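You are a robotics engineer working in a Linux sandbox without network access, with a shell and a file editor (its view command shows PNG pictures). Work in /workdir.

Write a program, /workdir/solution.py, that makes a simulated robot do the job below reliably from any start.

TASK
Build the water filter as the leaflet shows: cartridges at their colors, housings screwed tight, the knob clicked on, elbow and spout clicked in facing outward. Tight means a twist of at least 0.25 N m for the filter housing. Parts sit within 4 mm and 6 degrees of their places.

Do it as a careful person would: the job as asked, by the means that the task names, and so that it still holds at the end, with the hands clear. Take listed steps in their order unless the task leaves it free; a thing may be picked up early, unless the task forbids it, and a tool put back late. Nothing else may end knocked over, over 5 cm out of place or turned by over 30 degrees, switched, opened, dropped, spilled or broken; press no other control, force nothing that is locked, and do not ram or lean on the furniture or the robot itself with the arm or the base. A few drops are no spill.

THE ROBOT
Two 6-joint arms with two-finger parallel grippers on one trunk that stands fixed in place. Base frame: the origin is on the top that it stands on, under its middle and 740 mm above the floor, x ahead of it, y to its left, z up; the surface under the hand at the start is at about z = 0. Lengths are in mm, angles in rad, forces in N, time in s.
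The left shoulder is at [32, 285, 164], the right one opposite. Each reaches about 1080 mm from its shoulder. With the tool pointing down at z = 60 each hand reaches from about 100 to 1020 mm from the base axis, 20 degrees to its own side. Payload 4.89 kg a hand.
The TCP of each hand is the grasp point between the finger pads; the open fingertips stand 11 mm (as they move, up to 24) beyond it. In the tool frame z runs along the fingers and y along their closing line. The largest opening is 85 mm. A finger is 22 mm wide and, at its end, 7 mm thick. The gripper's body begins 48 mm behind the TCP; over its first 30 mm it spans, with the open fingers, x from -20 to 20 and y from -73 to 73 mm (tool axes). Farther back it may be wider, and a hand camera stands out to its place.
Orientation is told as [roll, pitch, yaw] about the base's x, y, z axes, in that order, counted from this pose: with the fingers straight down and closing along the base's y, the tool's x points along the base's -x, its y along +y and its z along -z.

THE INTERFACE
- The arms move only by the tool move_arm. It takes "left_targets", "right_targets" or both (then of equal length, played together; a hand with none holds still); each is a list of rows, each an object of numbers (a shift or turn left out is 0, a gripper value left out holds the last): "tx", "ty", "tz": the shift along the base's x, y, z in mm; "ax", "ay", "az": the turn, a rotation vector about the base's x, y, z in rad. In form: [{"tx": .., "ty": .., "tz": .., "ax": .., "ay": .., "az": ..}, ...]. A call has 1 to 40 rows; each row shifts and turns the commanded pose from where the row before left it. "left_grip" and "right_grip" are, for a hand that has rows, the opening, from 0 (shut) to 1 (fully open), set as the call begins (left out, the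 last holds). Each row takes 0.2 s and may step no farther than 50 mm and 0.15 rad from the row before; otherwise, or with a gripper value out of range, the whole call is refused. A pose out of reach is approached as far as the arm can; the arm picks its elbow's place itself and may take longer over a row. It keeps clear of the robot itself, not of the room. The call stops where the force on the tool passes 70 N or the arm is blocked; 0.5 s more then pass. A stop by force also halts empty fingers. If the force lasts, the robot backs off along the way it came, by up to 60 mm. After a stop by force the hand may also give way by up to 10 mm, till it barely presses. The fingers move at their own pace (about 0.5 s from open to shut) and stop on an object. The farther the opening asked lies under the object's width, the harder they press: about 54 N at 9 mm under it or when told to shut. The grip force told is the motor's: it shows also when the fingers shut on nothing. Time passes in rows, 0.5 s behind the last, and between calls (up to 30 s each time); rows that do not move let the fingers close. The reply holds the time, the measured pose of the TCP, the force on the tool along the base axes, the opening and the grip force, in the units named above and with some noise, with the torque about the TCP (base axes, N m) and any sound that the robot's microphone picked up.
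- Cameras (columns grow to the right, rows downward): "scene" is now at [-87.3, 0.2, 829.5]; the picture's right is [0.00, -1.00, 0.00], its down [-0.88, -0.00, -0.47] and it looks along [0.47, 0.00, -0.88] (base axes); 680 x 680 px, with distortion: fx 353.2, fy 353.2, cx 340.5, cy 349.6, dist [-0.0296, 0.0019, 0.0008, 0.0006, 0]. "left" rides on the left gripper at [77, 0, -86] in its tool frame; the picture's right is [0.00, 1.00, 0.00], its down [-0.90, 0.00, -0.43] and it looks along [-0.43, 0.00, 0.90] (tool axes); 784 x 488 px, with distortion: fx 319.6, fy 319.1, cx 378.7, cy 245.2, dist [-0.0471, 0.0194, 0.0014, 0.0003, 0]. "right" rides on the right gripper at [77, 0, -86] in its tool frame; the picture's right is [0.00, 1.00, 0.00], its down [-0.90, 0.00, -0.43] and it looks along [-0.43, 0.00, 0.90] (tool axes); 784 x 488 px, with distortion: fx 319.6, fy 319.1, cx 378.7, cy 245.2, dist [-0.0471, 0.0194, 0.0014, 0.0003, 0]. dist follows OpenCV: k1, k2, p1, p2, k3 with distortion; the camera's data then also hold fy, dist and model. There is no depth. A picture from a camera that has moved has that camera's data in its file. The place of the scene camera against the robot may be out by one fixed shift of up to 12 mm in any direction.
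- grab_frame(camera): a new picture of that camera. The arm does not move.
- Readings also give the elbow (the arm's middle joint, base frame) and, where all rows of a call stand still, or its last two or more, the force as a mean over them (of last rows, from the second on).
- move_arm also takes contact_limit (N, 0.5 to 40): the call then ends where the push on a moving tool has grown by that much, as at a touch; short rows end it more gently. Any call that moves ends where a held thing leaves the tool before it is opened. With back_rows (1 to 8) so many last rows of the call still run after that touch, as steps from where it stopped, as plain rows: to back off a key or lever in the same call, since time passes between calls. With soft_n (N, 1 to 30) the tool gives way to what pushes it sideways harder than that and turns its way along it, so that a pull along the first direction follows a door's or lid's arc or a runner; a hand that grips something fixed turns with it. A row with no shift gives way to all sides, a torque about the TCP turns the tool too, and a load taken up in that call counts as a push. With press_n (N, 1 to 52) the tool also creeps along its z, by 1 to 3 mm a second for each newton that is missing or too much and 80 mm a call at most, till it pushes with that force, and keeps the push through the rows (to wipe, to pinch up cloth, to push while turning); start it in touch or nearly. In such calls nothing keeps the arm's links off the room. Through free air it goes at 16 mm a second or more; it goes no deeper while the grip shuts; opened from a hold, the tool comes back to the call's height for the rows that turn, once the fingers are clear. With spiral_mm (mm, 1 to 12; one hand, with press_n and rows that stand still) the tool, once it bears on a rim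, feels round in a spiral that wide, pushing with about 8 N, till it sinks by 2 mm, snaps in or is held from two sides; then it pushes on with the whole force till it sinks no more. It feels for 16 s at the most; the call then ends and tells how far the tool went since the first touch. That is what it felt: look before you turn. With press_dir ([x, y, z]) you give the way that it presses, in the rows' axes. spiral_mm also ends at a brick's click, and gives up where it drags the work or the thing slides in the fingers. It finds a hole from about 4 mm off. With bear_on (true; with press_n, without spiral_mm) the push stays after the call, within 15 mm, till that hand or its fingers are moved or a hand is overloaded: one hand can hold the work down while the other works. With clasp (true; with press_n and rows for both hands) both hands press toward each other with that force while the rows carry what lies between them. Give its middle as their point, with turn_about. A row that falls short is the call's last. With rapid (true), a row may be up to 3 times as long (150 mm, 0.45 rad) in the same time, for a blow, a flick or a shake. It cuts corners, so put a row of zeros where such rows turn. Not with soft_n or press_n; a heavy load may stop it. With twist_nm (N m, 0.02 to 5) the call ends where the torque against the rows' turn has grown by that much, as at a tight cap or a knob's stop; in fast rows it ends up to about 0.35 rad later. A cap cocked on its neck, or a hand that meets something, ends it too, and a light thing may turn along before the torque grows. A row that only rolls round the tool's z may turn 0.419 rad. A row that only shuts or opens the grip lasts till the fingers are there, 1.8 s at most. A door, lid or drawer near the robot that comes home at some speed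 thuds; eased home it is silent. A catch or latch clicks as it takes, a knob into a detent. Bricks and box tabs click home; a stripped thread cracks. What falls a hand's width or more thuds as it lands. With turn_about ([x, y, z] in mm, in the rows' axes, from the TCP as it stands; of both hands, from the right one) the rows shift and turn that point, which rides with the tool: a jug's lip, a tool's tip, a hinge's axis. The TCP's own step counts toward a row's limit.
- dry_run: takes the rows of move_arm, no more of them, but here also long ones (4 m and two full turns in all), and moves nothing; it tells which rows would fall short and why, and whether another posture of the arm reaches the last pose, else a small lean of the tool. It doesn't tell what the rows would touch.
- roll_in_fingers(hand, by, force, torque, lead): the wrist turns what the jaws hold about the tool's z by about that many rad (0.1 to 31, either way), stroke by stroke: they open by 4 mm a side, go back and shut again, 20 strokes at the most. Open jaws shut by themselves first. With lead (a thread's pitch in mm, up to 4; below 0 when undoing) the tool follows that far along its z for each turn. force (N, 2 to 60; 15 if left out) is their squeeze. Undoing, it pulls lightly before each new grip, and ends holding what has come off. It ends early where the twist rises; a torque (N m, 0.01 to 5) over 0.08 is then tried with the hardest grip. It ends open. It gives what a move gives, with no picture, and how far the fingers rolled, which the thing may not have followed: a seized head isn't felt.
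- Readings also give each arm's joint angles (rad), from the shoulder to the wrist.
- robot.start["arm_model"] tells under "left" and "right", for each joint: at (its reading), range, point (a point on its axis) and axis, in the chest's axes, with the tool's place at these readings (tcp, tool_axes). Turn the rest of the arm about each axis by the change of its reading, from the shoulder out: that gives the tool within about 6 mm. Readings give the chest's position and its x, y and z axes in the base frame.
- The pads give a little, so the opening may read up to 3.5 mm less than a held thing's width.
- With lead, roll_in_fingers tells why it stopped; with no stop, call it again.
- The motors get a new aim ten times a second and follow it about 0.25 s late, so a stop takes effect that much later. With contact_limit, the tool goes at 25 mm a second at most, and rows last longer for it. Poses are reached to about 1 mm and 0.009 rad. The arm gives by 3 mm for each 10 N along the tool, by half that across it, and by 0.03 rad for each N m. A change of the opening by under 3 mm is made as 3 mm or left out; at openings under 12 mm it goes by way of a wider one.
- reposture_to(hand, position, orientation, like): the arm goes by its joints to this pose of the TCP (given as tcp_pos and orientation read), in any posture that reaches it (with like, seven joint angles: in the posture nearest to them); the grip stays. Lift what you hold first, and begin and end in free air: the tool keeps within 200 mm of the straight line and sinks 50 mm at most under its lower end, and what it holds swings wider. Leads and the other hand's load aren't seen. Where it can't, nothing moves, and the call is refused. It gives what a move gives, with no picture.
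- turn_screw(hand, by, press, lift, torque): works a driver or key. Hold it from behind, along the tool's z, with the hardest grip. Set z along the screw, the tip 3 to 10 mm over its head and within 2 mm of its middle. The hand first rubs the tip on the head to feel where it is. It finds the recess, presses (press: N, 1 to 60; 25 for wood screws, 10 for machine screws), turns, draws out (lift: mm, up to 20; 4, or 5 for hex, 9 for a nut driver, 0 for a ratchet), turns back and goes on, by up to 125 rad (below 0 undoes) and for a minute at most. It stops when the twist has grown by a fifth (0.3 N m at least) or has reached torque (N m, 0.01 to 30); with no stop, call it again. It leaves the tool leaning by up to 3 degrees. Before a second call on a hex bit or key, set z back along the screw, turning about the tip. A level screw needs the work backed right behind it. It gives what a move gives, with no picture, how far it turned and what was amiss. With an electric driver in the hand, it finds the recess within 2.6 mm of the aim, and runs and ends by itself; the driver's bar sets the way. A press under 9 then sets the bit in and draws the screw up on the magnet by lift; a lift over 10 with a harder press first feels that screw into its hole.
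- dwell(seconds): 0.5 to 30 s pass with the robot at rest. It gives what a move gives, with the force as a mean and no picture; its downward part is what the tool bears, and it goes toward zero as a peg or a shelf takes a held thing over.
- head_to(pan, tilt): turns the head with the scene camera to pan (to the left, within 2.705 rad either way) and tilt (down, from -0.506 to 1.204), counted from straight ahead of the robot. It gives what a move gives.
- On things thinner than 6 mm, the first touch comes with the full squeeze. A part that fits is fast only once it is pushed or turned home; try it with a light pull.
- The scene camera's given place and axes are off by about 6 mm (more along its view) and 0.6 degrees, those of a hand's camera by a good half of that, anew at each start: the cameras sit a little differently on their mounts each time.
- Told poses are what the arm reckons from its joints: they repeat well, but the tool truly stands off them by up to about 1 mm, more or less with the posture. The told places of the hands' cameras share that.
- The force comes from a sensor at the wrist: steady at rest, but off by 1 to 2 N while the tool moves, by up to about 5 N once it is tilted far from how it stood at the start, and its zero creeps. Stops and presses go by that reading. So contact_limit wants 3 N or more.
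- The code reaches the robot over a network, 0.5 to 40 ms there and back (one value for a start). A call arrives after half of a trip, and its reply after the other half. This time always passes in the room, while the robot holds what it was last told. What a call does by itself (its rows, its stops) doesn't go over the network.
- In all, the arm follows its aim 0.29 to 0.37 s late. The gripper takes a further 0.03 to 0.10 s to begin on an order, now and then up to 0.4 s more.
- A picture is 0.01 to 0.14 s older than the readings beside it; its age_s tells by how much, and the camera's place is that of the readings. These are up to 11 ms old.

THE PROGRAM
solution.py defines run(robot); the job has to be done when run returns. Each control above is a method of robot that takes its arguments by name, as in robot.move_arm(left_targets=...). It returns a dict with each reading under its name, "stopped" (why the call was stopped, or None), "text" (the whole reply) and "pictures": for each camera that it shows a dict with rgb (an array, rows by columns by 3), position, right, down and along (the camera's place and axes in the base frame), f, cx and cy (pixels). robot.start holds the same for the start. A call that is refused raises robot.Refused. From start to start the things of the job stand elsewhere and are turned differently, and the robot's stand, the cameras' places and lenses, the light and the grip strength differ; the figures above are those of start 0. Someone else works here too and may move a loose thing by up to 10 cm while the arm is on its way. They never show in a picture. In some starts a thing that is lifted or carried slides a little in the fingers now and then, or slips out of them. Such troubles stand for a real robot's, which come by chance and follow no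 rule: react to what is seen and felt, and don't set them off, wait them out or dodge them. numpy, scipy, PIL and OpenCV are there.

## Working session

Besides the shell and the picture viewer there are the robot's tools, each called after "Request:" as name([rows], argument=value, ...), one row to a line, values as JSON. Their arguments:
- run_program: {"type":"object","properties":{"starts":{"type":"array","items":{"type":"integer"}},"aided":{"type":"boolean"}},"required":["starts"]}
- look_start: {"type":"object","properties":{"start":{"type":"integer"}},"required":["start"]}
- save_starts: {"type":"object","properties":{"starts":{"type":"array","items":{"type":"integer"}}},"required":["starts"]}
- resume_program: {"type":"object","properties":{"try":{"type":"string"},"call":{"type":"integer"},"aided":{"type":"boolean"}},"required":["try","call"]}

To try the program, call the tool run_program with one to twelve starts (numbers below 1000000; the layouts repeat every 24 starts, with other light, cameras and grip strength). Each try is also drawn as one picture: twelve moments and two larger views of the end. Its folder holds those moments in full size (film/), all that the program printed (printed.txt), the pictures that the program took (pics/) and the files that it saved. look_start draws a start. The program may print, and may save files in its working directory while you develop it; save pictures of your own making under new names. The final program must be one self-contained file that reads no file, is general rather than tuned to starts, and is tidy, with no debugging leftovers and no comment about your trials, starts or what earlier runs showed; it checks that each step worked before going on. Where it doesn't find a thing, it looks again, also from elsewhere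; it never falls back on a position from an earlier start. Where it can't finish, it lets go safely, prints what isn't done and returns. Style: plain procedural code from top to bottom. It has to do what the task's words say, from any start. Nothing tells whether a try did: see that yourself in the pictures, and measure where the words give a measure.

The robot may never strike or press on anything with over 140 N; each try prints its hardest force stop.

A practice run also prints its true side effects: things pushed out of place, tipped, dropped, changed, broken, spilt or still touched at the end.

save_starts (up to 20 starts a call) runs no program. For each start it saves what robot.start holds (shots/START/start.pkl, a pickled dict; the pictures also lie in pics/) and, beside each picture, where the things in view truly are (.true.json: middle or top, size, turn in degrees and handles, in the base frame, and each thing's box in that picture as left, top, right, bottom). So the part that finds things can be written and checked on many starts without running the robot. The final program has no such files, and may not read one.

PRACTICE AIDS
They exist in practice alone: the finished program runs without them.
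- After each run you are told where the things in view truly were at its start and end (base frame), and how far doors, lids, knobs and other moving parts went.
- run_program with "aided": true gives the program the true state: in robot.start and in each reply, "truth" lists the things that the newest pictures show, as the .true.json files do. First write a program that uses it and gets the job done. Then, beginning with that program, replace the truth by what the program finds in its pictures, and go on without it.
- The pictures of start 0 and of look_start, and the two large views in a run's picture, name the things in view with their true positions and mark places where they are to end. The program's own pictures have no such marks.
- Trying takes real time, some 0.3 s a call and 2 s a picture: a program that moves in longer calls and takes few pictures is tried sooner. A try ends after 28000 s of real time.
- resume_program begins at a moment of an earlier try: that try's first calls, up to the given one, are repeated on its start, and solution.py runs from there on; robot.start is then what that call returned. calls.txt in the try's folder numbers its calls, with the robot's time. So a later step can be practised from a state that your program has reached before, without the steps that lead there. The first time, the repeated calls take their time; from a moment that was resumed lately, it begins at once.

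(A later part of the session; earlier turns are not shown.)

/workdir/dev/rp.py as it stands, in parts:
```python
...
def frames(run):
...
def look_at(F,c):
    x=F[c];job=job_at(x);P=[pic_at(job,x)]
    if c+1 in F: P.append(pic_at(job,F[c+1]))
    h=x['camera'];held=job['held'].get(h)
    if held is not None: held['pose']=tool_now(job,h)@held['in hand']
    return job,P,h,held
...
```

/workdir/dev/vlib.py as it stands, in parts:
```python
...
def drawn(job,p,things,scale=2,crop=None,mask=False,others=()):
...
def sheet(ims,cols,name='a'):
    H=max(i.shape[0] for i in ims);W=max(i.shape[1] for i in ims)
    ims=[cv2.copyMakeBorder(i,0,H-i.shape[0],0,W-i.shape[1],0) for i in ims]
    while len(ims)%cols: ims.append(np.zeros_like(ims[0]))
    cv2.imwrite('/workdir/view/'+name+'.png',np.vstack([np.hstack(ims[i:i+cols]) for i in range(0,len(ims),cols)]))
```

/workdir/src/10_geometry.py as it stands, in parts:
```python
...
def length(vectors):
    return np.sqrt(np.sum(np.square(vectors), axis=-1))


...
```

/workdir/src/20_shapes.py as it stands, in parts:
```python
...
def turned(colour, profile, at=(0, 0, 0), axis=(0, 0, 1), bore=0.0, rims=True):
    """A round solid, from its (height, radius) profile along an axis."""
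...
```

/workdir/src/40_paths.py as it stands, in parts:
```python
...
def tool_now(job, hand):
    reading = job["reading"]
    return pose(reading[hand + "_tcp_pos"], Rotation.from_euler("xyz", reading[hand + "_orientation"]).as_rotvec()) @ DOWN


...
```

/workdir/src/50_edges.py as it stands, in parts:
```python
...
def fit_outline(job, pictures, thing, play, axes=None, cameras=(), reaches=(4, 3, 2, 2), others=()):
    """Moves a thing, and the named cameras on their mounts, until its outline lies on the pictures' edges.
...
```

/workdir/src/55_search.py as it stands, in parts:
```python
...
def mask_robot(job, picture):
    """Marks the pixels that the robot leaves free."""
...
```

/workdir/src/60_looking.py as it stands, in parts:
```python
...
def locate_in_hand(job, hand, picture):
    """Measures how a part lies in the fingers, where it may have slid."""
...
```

```bash
cd /workdir; cat > dev/r1.py <<'E'
exec(open('/workdir/dev/rp.py').read())
F=frames('036')
ims=[]
for c in 313,350,385,498,525,866:
    job,P,h,held=look_at(F,c)
    locate_in_hand(job,h,P[0]);p=P[0];p=dict(p, robot=p["robot"][length(p["robot"][:, :3] - tool_now(job,h)[:3, 3]) < 100]);mask_robot(job,p)
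    ims.append(drawn(job,p,[held],scale=2.5,others=[held])[330:1080,690:1210])
sheet(ims,3)
E
OMP_NUM_THREADS=1 python3 dev/r1.py; cat dev/v14.py
```

```text
exec(open('/workdir/dev/vlib.py').read())
R=pickle.load(open('/workdir/data/found.pkl','rb'))
C=[]
for s in (0,2,4,7,8,10,11,14,16):
    d,th=load(s);job=fakejob();job['mounts']=R[s][0];job['table']=R[s][2];P=pics_of(job,d);K=R[s][1]
    for t in K:
        if t['kind']!='housing': continue
        O=[x for x in K if x is not t and length(x['pose'][:3,3]-t['pose'][:3,3])<200]
        p=max(P[1:],key=lambda p:len(match_outline(job,p,t,O,2)[0]));p={k:v for k,v in p.items() if k not in('rates','table')}
        u=dict(t);fit_outline(job,[p],u,ON_TABLE,others=O);C.append((job,p,u,O))
def shape(x):
    return [turned("blue", [(0, x[0]), (x[1], x[0])], bore=x[2]),turned("clear", [(x[1], x[3]), (x[4], x[3])], rims=False),turned("blue", [(x[4], x[5]), (x[6]-x[7], x[5]), (x[6], x[5]-x[7])])]
def score(x):
    S=shape(x);T=np.sum([fit_outline(job,[p],dict(u,solids=S),ON_TABLE*[1,1,10,1,1,1],reaches=(2,2),others=O)[:,0] for job,p,u,O in C],0);return T[0]/T[1]
x=np.array([27.9,16.6,22.5,25,92.6,26.7,113.5,1.5]);b=score(x);print(b)
for step in 1,.5,.25:
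    for i in range(8):
        for sg in 1,-1:
            while True:
                y=x.copy();y[i]+=sg*step
                if y[7]<.2: break
                c=score(y)
                if c>b: x,b=y,c
                else: break
    print(x,b,flush=True)
```

View /workdir/view/a.png

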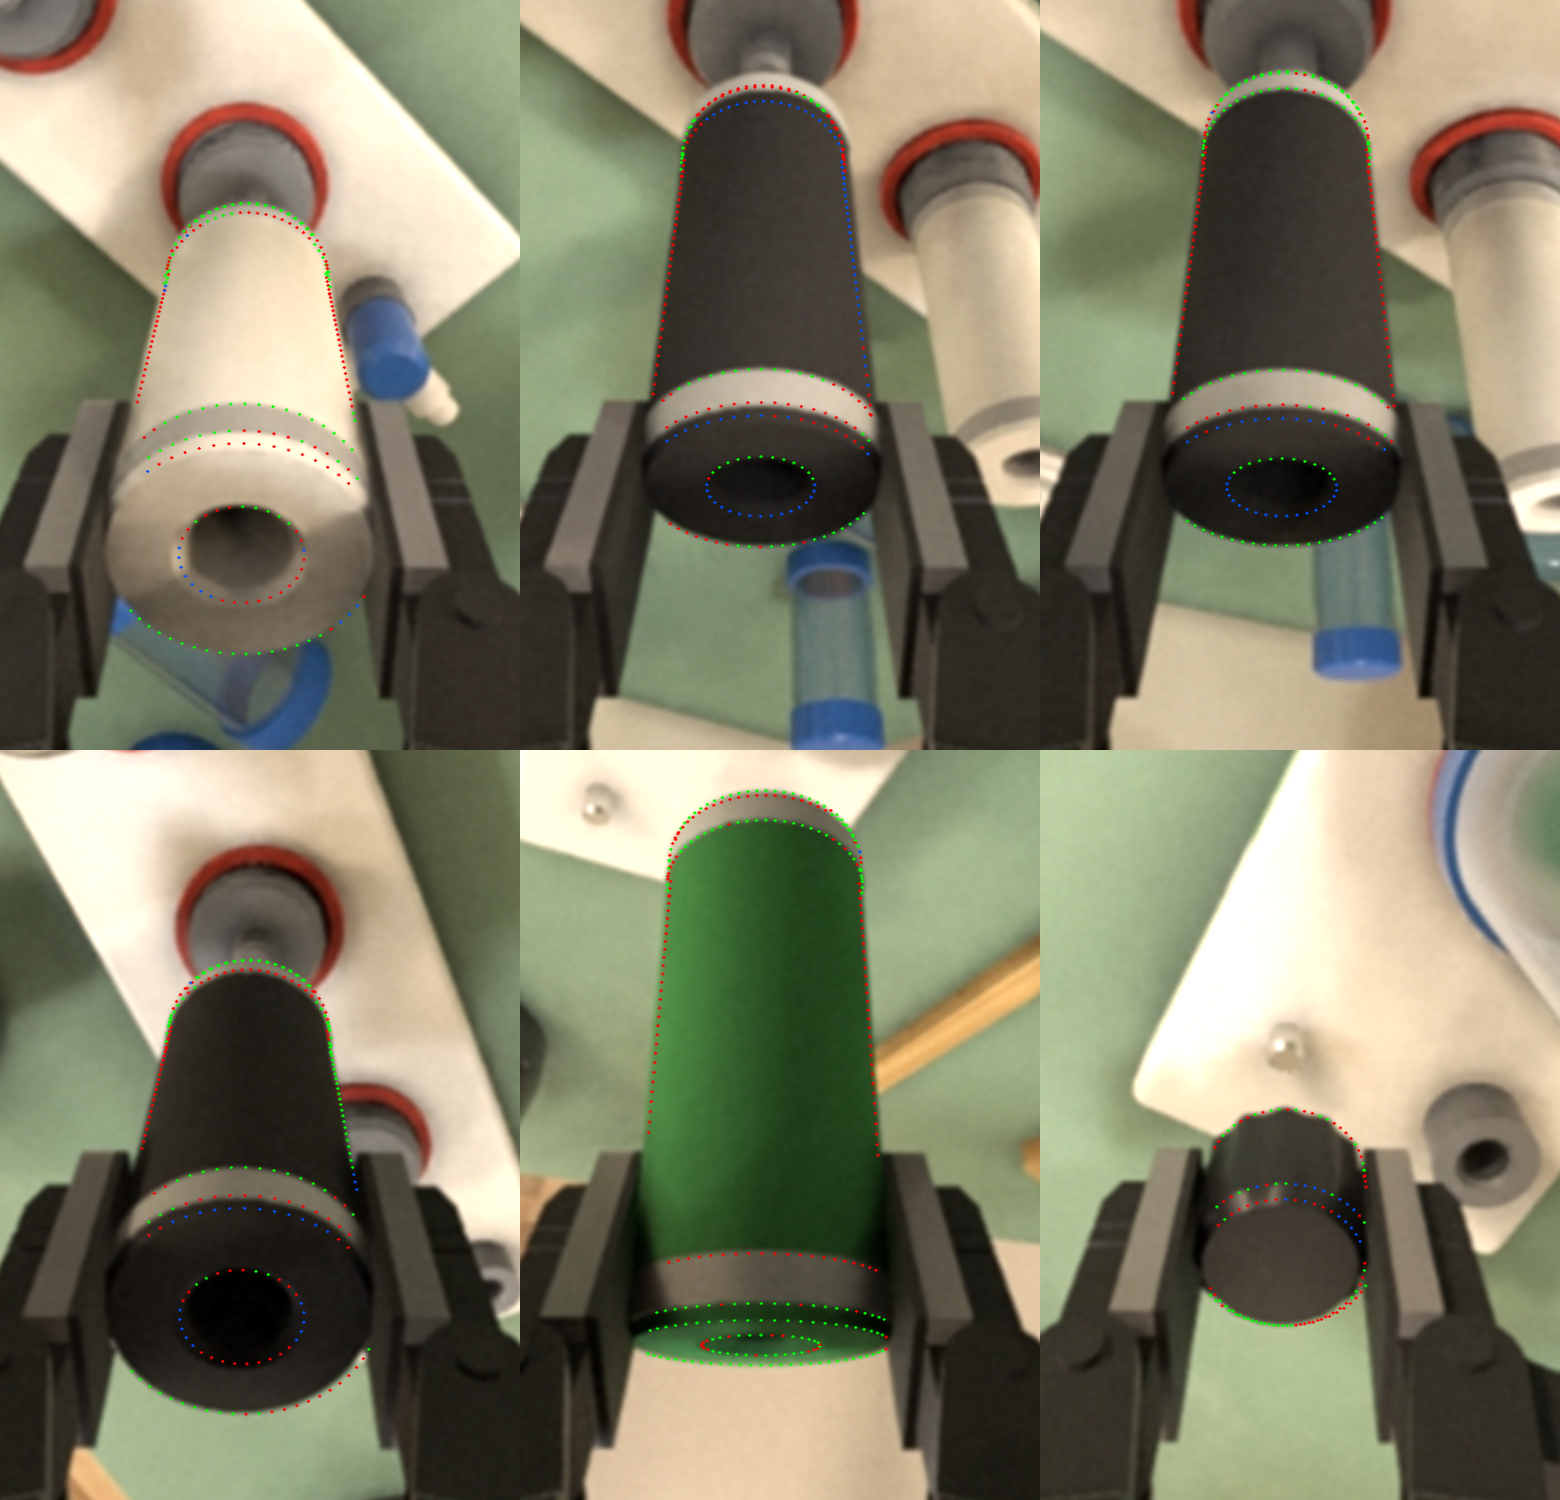

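```bash
cd /workdir; cat > dev/r3.py <<'E'
exec(open('/workdir/dev/rp.py').read())
F=frames('036');C=[]
for c in 313,330,385,420,498,506,525,529:
    if c not in F or F[c]['camera']=='scene': continue
    job,P,h,held=look_at(F,c);locate_in_hand(job,h,P[0]);p=P[0];p=dict(p, robot=p["robot"][length(p["robot"][:, :3] - tool_now(job,h)[:3, 3]) < 100]);mask_robot(job,p)
    C.append((job,p,held,[]))
def shape(x):
    return [turned('white', [(0, x[0]), (90, x[0])], bore=x[1]),turned("grey", [(x[2], x[4]), (x[3], x[4])]), turned("grey", [(90-x[3], x[4]), (90-x[2], x[4])])]
def score(x):
    S=shape(x);T=np.array([fit_outline(job,[p],dict(u,solids=S),np.array([1,1,1,.02,.02,.02]),reaches=(4,3,2,2),others=O)[:,0] for job,p,u,O in C]);score.T=T;return T[:,0].sum()/T[:,1].sum()
x=np.array([18.2,7.4,2,8,18.5]);b=score(x);print(b)
for step in .4,.2,.1:
    for i in range(len(x)):
        for sg in 1,-1:
            while True:
                y=x.copy();y[i]+=sg*step
                c=score(y)
                if c>b: x,b=y,c
                else: break
    score(x);print(x,b,score.T[:,0]/score.T[:,1],score.T[:,1],flush=True)
E
OMP_NUM_THREADS=1 python3 dev/r3.py
```

```text
0.6639789928089489
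[18.2  8.6  1.6  8.  18.5] 0.7418651320179057 [0.71 0.74 0.77 0.76 0.7  0.76] [248. 249. 277. 277. 250. 309.]
[18.2  8.6  1.6  8.2 18.3] 0.7428212128512333 [0.75 0.74 0.75 0.75 0.7  0.76] [257. 259. 287. 286. 259. 313.]
[18.1  8.6  1.6  8.2 18.3] 0.7449908837478325 [0.74 0.74 0.76 0.75 0.71 0.76] [258. 257. 286. 287. 258. 312.]
```

```bash
cd /workdir; wc -l src/*.py dev/shim.py; cat dev/mk.sh
```

```text
   96 src/10_geometry.py
  172 src/20_shapes.py
  103 src/30_arm.py
  231 src/40_paths.py
  136 src/50_edges.py
  250 src/55_search.py
  228 src/60_looking.py
  197 src/70_grasps.py
  147 src/80_handling.py
  221 src/90_steps.py
   24 dev/shim.py
 1805 total
cd /workdir; cat src/*.py dev/shim.py $1 > solution.py; python3 -m pyflakes solution.py 2>/dev/null; python3 -c "import ast;ast.parse(open('solution.py').read())"
```

```bash
cd /workdir; cat src/10_geometry.py src/20_shapes.py src/30_arm.py
```

```text
"""Builds the water filter in the leaflet's order: elbow, seal rings, cartridges, housings, knob, spout.

Lengths are in mm and angles in rad. A pose is a 4 x 4 matrix. A part's frame has its origin at the
middle of its foot, z up its axis and x along its nozzle or hook. All that is known about the robot
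and the things on the table is kept in one dict, called job.
"""
import itertools

import cv2
import numpy as np
from scipy.sparse.csgraph import dijkstra
from scipy.spatial.transform import Rotation


# ---------------------------------------------------------------- poses

def pose(position=(0, 0, 0), turn=(0, 0, 0)):
    """The pose with this position and rotation vector, or the poses for rows of them."""
    position, turn = np.broadcast_arrays(position, turn)
    frame = np.tile(np.eye(4), position.shape[:-1] + (1, 1))
    frame[..., :3, :3] = Rotation.from_rotvec(np.array(turn, float)).as_matrix()
    frame[..., :3, 3] = position
    return frame


def spin(angle):
    return pose(turn=np.multiply.outer(angle, (0, 0, 1)))


def pitch(angle):
    return pose(turn=np.multiply.outer(angle, (0, 1, 0)))


def shifted(frame, shift):
    moved = frame.copy()
    moved[..., :3, 3] += shift
    return moved


def raised(frame, height):
    return shifted(frame, (0, 0, height))


def backed(tool, distance):
    """A tool pose drawn back along its fingers."""
    return shifted(tool, -distance * tool[..., :3, 2])


def levelled(frame, height):
    """The upright pose with a frame's place and heading, at a height."""
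    return pose((*frame[:2, 3], height), (0, 0, heading(frame[:3, 0])))


def inverse(frame):
    return np.linalg.inv(frame)


def carried(frame, points):
    """Points given in a frame (or in each of several frames), in that frame's parent."""
    return np.asarray(points, float) @ np.swapaxes(frame[..., :3, :3], -1, -2) + frame[..., None, :3, 3]


def turn_between(first, second):
    return Rotation.from_matrix(second[:3, :3] @ first[:3, :3].T).as_rotvec()


def length(vectors):
    return np.sqrt(np.sum(np.square(vectors), axis=-1))


def unit(vectors):
    return vectors / np.maximum(length(vectors), 1e-9)[..., None]


def heading(vector):
    return np.arctan2(vector[1], vector[0])


def wrapped(angle):
    return (angle + np.pi) % (2 * np.pi) - np.pi


def circle(count):
    return np.arange(count) * 2 * np.pi / count


def line(first, second, step=5.0, turn=0.05):
    """Poses on the straight way from one pose to another, without the first."""
    shift, rotation = second[:3, 3] - first[:3, 3], turn_between(first, second)
    count = int(max(1, np.ceil(length(shift) / step), np.ceil(length(rotation) / turn)))
    share = np.arange(1, count + 1)[:, None] / count
    frames = np.tile(first, (count, 1, 1))
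    frames[:, :3, :3] = Rotation.from_rotvec(share * rotation).as_matrix() @ first[:3, :3]
    return shifted(frames, share * shift)


# ---------------------------------------------------------------- the shapes of the things

def turned(colour, profile, at=(0, 0, 0), axis=(0, 0, 1), bore=0.0, rims=True):
    """A round solid, from its (height, radius) profile along an axis."""
    heights, radii = np.array(profile, float).T
    at, axis = np.array(at, float), unit(np.array(axis, float))
    ends, spread = at + heights[[0, -1], None] * axis, radii.max() * np.sqrt(1.0001 - axis ** 2)
    return dict(colour=colour, heights=heights, radii=radii, at=at, axis=axis, bore=bore, rims=rims,
                low=ends.min(axis=0) - spread, high=ends.max(axis=0) + spread)


def block(colour, low, high):
    return dict(colour=colour, low=np.array(low, float), high=np.array(high, float))


def tube(colour, points, radius):
    return [turned(colour, [(0, radius), (length(b - a), radius)], a, b - a, rims=False)
            for a, b in zip(points, points[1:])]


def cartridge(colour):
    return [turned(colour, [(0.2, 17.9), (89.8, 17.9)], bore=8.2),
            turned("grey", [(2, 18.5), (8, 18.5)]), turned("grey", [(82, 18.5), (88, 18.5)])]


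# Places on the base, whose x runs from the inlet to the outlet.
DECK, SOCKET_TOP, STEM_TOP, BOSS_TOP, PEG_TOP = 30.0, 45.0, 40.5, 49.0, 65.0
INLET, OUTLET, STEM = (-162.0, 0.0), (152.0, 24.0), (152.0, -26.0)
BOSSES = [(-100.0, 0.0), (-10.0, 0.0), (80.0, 0.0)]
CARTRIDGES = ["white cartridge", "black cartridge", "green cartridge"]
FACING = {"elbow": np.pi, "spout": 0.0}
PIN = 14.0
# Where the spout's foot stands in its holder.
HOLES = [(-28.5, 0.0, 8.0), (28.5, 0.0, 8.0)]
HOOK = np.array([(0, 0, 88)] + [(33 - 33 * np.cos(a), 0, 124 + 33 * np.sin(a)) for a in np.linspace(0, np.pi, 7)]
                + [(66, 0, 114)])

SHAPES = {
    "base": [block("white", (-184.4, -51.4, 1), (184.4, 51.4, 28.6)),
             turned("white", [(DECK, 4), (STEM_TOP, 4)], STEM + (0,))]
            + [turned("grey", [(DECK, 20.7), (46, 20.7), (BOSS_TOP, 18.5)], at + (0,)) for at in BOSSES]
            + [turned("grey", [(48, 6.5), (62.5, 6.5), (PEG_TOP, 4.5)], at + (0,)) for at in BOSSES]
            + [turned("grey", [(DECK, 12), (SOCKET_TOP, 12)], at + (0,)) for at in (INLET, OUTLET)],
    "elbow": [turned("blue", [(0, 3.5), (1.2, 4.7), (PIN + 0.5, 4.7)]),
              turned("blue", [(PIN, 11), (42.5, 11), (45, 8.5)]),
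              turned("white", [(9.5, 7.1), (20.6, 7.1)], (0, 0, 33), (1, 0, 0)),
              turned("white", [(20.2, 5.3), (28.8, 4.8)], (0, 0, 33), (1, 0, 0))],
    "ring": [turned("red", [(1.2, 27), (3.8, 27)], bore=21.9)],
    "white cartridge": cartridge("white"),
    "black cartridge": cartridge("black"),
    "green cartridge": cartridge("green"),
    "housing": [turned("blue", [(0, 27.8), (16, 27.8)], bore=22.6),
                turned("clear", [(16, 25.8), (94, 25.8)], rims=False),
                turned("blue", [(94, 26.6), (112.3, 26.6), (113.8, 25.1)])],
    "knob": [turned("black", [(0, 13), (20, 13), (21.5, 11.5)])],
    "spout": [turned("metal", [(0, 4.7), (PIN + 0.5, 4.7)]),
              turned("metal", [(PIN, 14), (18, 14)]),
              turned("metal", [(17.5, 9), (86, 9), (89, 4.5)])] + tube("metal", HOOK, 4.2),
    "holder": [block("wood", (-55, -26, 0), (55, 26, 22))],
    "rest": [block("wood", (-110, -11, 0), (110, 11, 12))],
    "leaflet": [block("paper", (-210, 0, 0), (210, 1, 297))],
    "prop": [block("paper", (-210, 0, 0), (210, 195, 4)), block("paper", (-150, 100, 0), (150, 195, 170))],
}


def lying(height, slope=0.0, roll=0.0):
    """The pose of a part on its side, its top toward +x and lower than its foot by the slope."""
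    return pose((0, 0, height)) @ pitch(np.pi / 2 + slope) @ spin(roll)


def on_its_top(height):
    return pose((0, 0, height), (np.pi, 0, 0))


# The ways in which each thing can rest, up to its place and heading on the table.
RESTING = {
    "leaflet": [pose((0, 0, 4.7), (-0.524, 0, 0))],
    "base": [pose()],
    "holder": [pose()],
    "rest": [pose()],
    "housing": [lying(27.9, 0.011), pose(), on_its_top(113.8)],
    "white cartridge": [pose(), lying(18.6)],
    "black cartridge": [pose(), lying(18.6)],
    "green cartridge": [pose(), lying(18.6)],
    "ring": [pose((0, 0, 12)), pose()],
    "spout": [lying(14.7, 0.085, 1.645), lying(14.7, 0.085, -1.645)],
    "elbow": [lying(11, 0, 1.37), lying(11, 0, -1.37), on_its_top(45)],
    "knob": [pose(), lying(13)],
}


def bounds(solids):
    return np.min([solid["low"] for solid in solids], axis=0), np.max([solid["high"] for solid in solids], axis=0)


def middle_of(solids):
    return np.mean(bounds(solids), axis=0)


def moved(solids, frame):
    """Round solids given in a frame, in that frame's parent."""
    return [turned(solid["colour"], np.stack([solid["heights"], solid["radii"]], 1), carried(frame, solid["at"])[0],
                   frame[:3, :3] @ solid["axis"], solid["bore"], solid["rims"]) for solid in solids]


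def distance_to(solids, points, hollow=False):
    """How far points, given in a thing's frame, lie outside its solids (below 0: inside)."""
    nearest = np.full(points.shape[:-1], np.inf)
    for solid in solids:
        if "axis" not in solid:
            beyond = np.maximum(solid["low"] - points, points - solid["high"])
        else:
            offset = points - solid["at"]
            height = offset @ solid["axis"]
            radius = np.sqrt(np.maximum(np.sum(offset * offset, axis=-1) - height ** 2, 0))
            across = radius - np.interp(height, solid["heights"], solid["radii"])
            if hollow and solid["bore"]:
                across = np.maximum(across, solid["bore"] - radius)
            beyond = np.stack([across, np.maximum(solid["heights"][0] - height, height - solid["heights"][-1])], -1)
        nearest = np.minimum(nearest, length(np.maximum(beyond, 0)) + np.minimum(beyond.max(axis=-1), 0))
    return nearest


def square_to(axis):
    """Two directions square to an axis and to each other."""
    first = unit(np.cross(axis, (0, 1, 0) if abs(axis[1]) < 0.9 else (1, 0, 0)))
    return first, np.cross(axis, first)


def corners_of(solid):
    """Points whose hull is the solid."""
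    if "axis" not in solid:
        return np.array(list(itertools.product(*zip(solid["low"], solid["high"]))))
    around = np.c_[np.cos(circle(14)), np.sin(circle(14))] @ square_to(solid["axis"])
    return np.vstack([solid["at"] + height * solid["axis"] + radius * around
                      for height, radius in zip(solid["heights"], solid["radii"])])


def spread(low, high, step):
    """The middles of equal pieces, about a step long, between two values."""
    count = max(1, round((high - low) / step))
    return low + (high - low) * (np.arange(count) + 0.5) / count


def skin(solids, step):
    """Points all over the outside of solids, about a step apart, with their normals and colours."""
    points, normals, colours = [], [], []
    for solid in solids:
        patches = []
        if "axis" not in solid:
            for axis, (side, sign) in itertools.product(range(3), (("low", -1), ("high", 1))):
                ticks = [spread(low, high, step) for low, high in zip(solid["low"], solid["high"])]
                ticks[axis] = solid[side][axis]
                patches.append((np.stack(np.meshgrid(*ticks), -1).reshape(-1, 3), sign * np.eye(3)[axis]))
        else:
            heights, radii = solid["heights"], solid["radii"]
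            hoops = [(height, np.interp(height, heights, radii), 0) for height in spread(heights[0], heights[-1], step)]
            for end, sign in (0, -1), (-1, 1):
                hoops += [(heights[end], radius, sign) for radius in spread(solid["bore"], radii[end], step)]
            first, second = square_to(solid["axis"])
            for height, radius, sign in hoops:
                angles = circle(max(4, round(2 * np.pi * radius / step)))[:, None] + height
                outward = np.cos(angles) * first + np.sin(angles) * second
                patches.append((solid["at"] + height * solid["axis"] + radius * outward,
                                sign * solid["axis"] if sign else outward))
        for patch, normal in patches:
            points.append(patch)
            normals.append(np.broadcast_to(normal, patch.shape))
            colours += [solid["colour"]] * len(patch)
    points, normals = np.vstack(points), np.vstack(normals)
    outside = distance_to(solids, points + 1.5 * normals, hollow=True) > 0
    return points[outside], normals[outside], np.array(colours)[outside]


# ---------------------------------------------------------------- the arms

SIDE = {"left": 1.0, "right": -1.0}
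OTHER = {"left": "right", "right": "left"}
DOWN = np.diag([-1.0, 1.0, -1.0, 1.0])
UP = np.array([0.0, 0.0, 1.0])
# The left arm's measures; the right arm is its mirror image.
SHOULDER = np.array([60.0, 420.0, 164.0])
UPPER_ARM, FOREARM, WRIST_ASIDE, WRIST_AHEAD, HAND_LENGTH = 425.0, 392.0, 134.0, 100.0, 242.0
JOINT_LOW = np.array([-1.6, -1.3, 0.35, -1.05, 0.3, -3.0])
JOINT_HIGH = np.array([1.6, 1.6, 2.73, 4.6, 2.6, 3.0])
# About how far the hand goes for a radian of each joint.
JOINT_LEVERS = np.array([600.0, 600.0, 450.0, 300.0, 280.0, 100.0])
# Out of the other arm's way and out of the scene camera's view of the table.
PARKED = np.array([1.0, -0.25, 1.0, 2.3, 2.4, 0.0])
FULL_OPENING = 85.0


def joints_for(hand, tools):
    """The six joint angles for tool poses, elbow up; nan where a pose is out of reach."""
    mirror = np.array([1, SIDE[hand], 1])
    tool_x, tool_z = tools[..., :3, 0] * mirror, tools[..., :3, 2] * mirror
    wrist = tools[..., :3, 3] * mirror - SHOULDER - HAND_LENGTH * tool_z
    with np.errstate(invalid="ignore", divide="ignore"):
        bearing = np.arctan2(wrist[..., 1], wrist[..., 0]) + np.arcsin(WRIST_ASIDE / length(wrist[..., :2]))
        ahead = np.stack([np.cos(bearing), np.sin(bearing), 0 * bearing], -1)
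        aside = np.cross(UP, ahead)
        link = np.cross(tool_z, aside)
        bend = np.arctan2(length(link), -np.sum(tool_z * aside, -1))
        link = unit(link)
        end = wrist - WRIST_AHEAD * link
        out, up = np.sum(end * ahead, -1), end[..., 2]
        elbow = np.arccos((out ** 2 + up ** 2 - UPPER_ARM ** 2 - FOREARM ** 2) / (2 * UPPER_ARM * FOREARM))
        lift = np.arctan2(out, up) - np.arctan2(FOREARM * np.sin(elbow), UPPER_ARM + FOREARM * np.cos(elbow))
        nod = lift + elbow + np.arctan2(link[..., 2], np.sum(link * ahead, -1))
        roll = np.arctan2(np.sum(np.cross(tool_z, link) * tool_x, -1), -np.sum(link * tool_x, -1))
        joints = np.stack([-bearing, lift, elbow, nod, bend, roll], -1)
        joints[~np.all((joints > JOINT_LOW) & (joints < JOINT_HIGH), -1)] = np.nan
    return joints


def spheres_along(rods):
    """Spheres (x, y, z, radius) strung along rods (one end, other end, radius, count)."""
    strings = [np.linspace(a, b, count, axis=-2) for a, b, _, count in rods]
    return np.concatenate([np.insert(string, 3, rod[2], axis=-1) for string, rod in zip(strings, rods)], axis=-2)


def spheres_in(frames, spheres):
    centres = carried(frames, spheres[:, :3])
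    return np.concatenate([centres, np.broadcast_to(spheres[:, 3:], centres.shape[:-1] + (1,))], axis=-1)


def arm_at(hand, joints):
    """For rows of joint angles: the tool poses, and spheres that fill the arm's links, by name."""
    swing, lift, elbow, nod, bend, roll = np.atleast_2d(joints).T[..., None]
    ahead = np.hstack([np.cos(swing), -np.sin(swing), 0 * swing])
    aside = np.cross(UP, ahead)
    knee = SHOULDER + UPPER_ARM * (np.sin(lift) * ahead + np.cos(lift) * UP)
    end = knee + FOREARM * (np.sin(lift + elbow) * ahead + np.cos(lift + elbow) * UP)
    link = np.cos(lift + elbow - nod) * ahead - np.sin(lift + elbow - nod) * UP
    wrist = end - WRIST_ASIDE * aside + WRIST_AHEAD * link
    tool_z = -np.cos(bend) * aside - np.sin(bend) * np.cross(link, aside)
    tool_x = -np.cos(roll) * link + np.sin(roll) * np.cross(tool_z, link)
    mirror = np.array([1, SIDE[hand], 1])
    tools = np.tile(np.eye(4), (len(swing), 1, 1))
    tools[:, :3, 0], tools[:, :3, 2] = tool_x * mirror, tool_z * mirror
    tools[:, :3, 1] = np.cross(tools[:, :3, 2], tools[:, :3, 0])
    tools[:, :3, 3] = (wrist + HAND_LENGTH * tool_z) * mirror
    rods = dict(mount=[(SHOULDER - 140 * UP + 0 * aside, SHOULDER + 20 * UP + 0 * aside, 82, 5),
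                       (SHOULDER - 60 * aside, SHOULDER - 160 * aside, 84, 5)],
                shoulder=[(SHOULDER - 80 * aside, SHOULDER - 185 * aside, 82, 5)],
                upper=[(SHOULDER - 138 * aside, knee - 138 * aside, 62, 8)],
                forearm=[(knee - 150 * aside, knee, 66, 4), (knee, end, 46, 9)],
                wrist=[(end + 20 * aside, end - 100 * aside, 44, 4),
                       (wrist - (WRIST_AHEAD + 20) * link, wrist - 20 * tool_z, 44, 4)])
    return tools, {name: spheres_along(rods[name]) * np.append(mirror, 1) for name in rods}


def fingertip(opening):
    """How far the fingertips stand beyond the TCP; the fingers swing on links."""
    return np.sqrt(57.5 ** 2 - (opening / 2 - 5.6) ** 2) - 32.8


def finger_spheres(opening):
    """Spheres that fill both fingers, in the tool frame."""
    half, tip = opening / 2, fingertip(opening)
    rods = [((x, half + 3.75, tip - 3.3), (x, half + 3.75, tip - 34), 3.75, 6) for x in (-7.7, 0, 7.7)]
    for x in (-1, 1):
        rods += [((5 * x, half + 7, tip - 12), (5 * x, half + 7, tip - 36), 6.5, 4),
                 ((5 * x, half + 13, tip - 40), (5 * x, half + 23, tip - 52), 10, 2),
                 ((10 * x, half + 9, tip - 46), (10 * x, 16, -72), 10, 5)]
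    finger = spheres_along(rods + [((0, half + 23, tip - 56), (0, 49 + opening / 7, -62 - opening / 3.5), 15, 3)])
    return np.vstack([finger, finger * (1, -1, 1, 1)])


# The gripper's body with its camera, in the tool frame, and the mast of the scene camera.
PALM = spheres_along([((0, -9, -68), (0, 9, -68), 21, 2), ((0, -28, -88), (0, 28, -88), 22, 3),
                      ((0, 0, -125), (0, 0, -290), 42, 6), ((-38, 0, -96), (-38, 0, -108), 24, 2),
                      ((82, -6, -100), (82, 6, -100), 28, 2), ((45, 0, -122), (60, 0, -118), 18, 2)])
MAST = spheres_along([((0, 0, 30), (0, 0, 80), 45, 2), ((-40, 0, 110), (40, 0, 110), 28, 4),
                      ((0, 0, 100), (-87, 0, 830), 14, 25), ((-87, 0, 790), (-87, 0, 850), 50, 2)])
```

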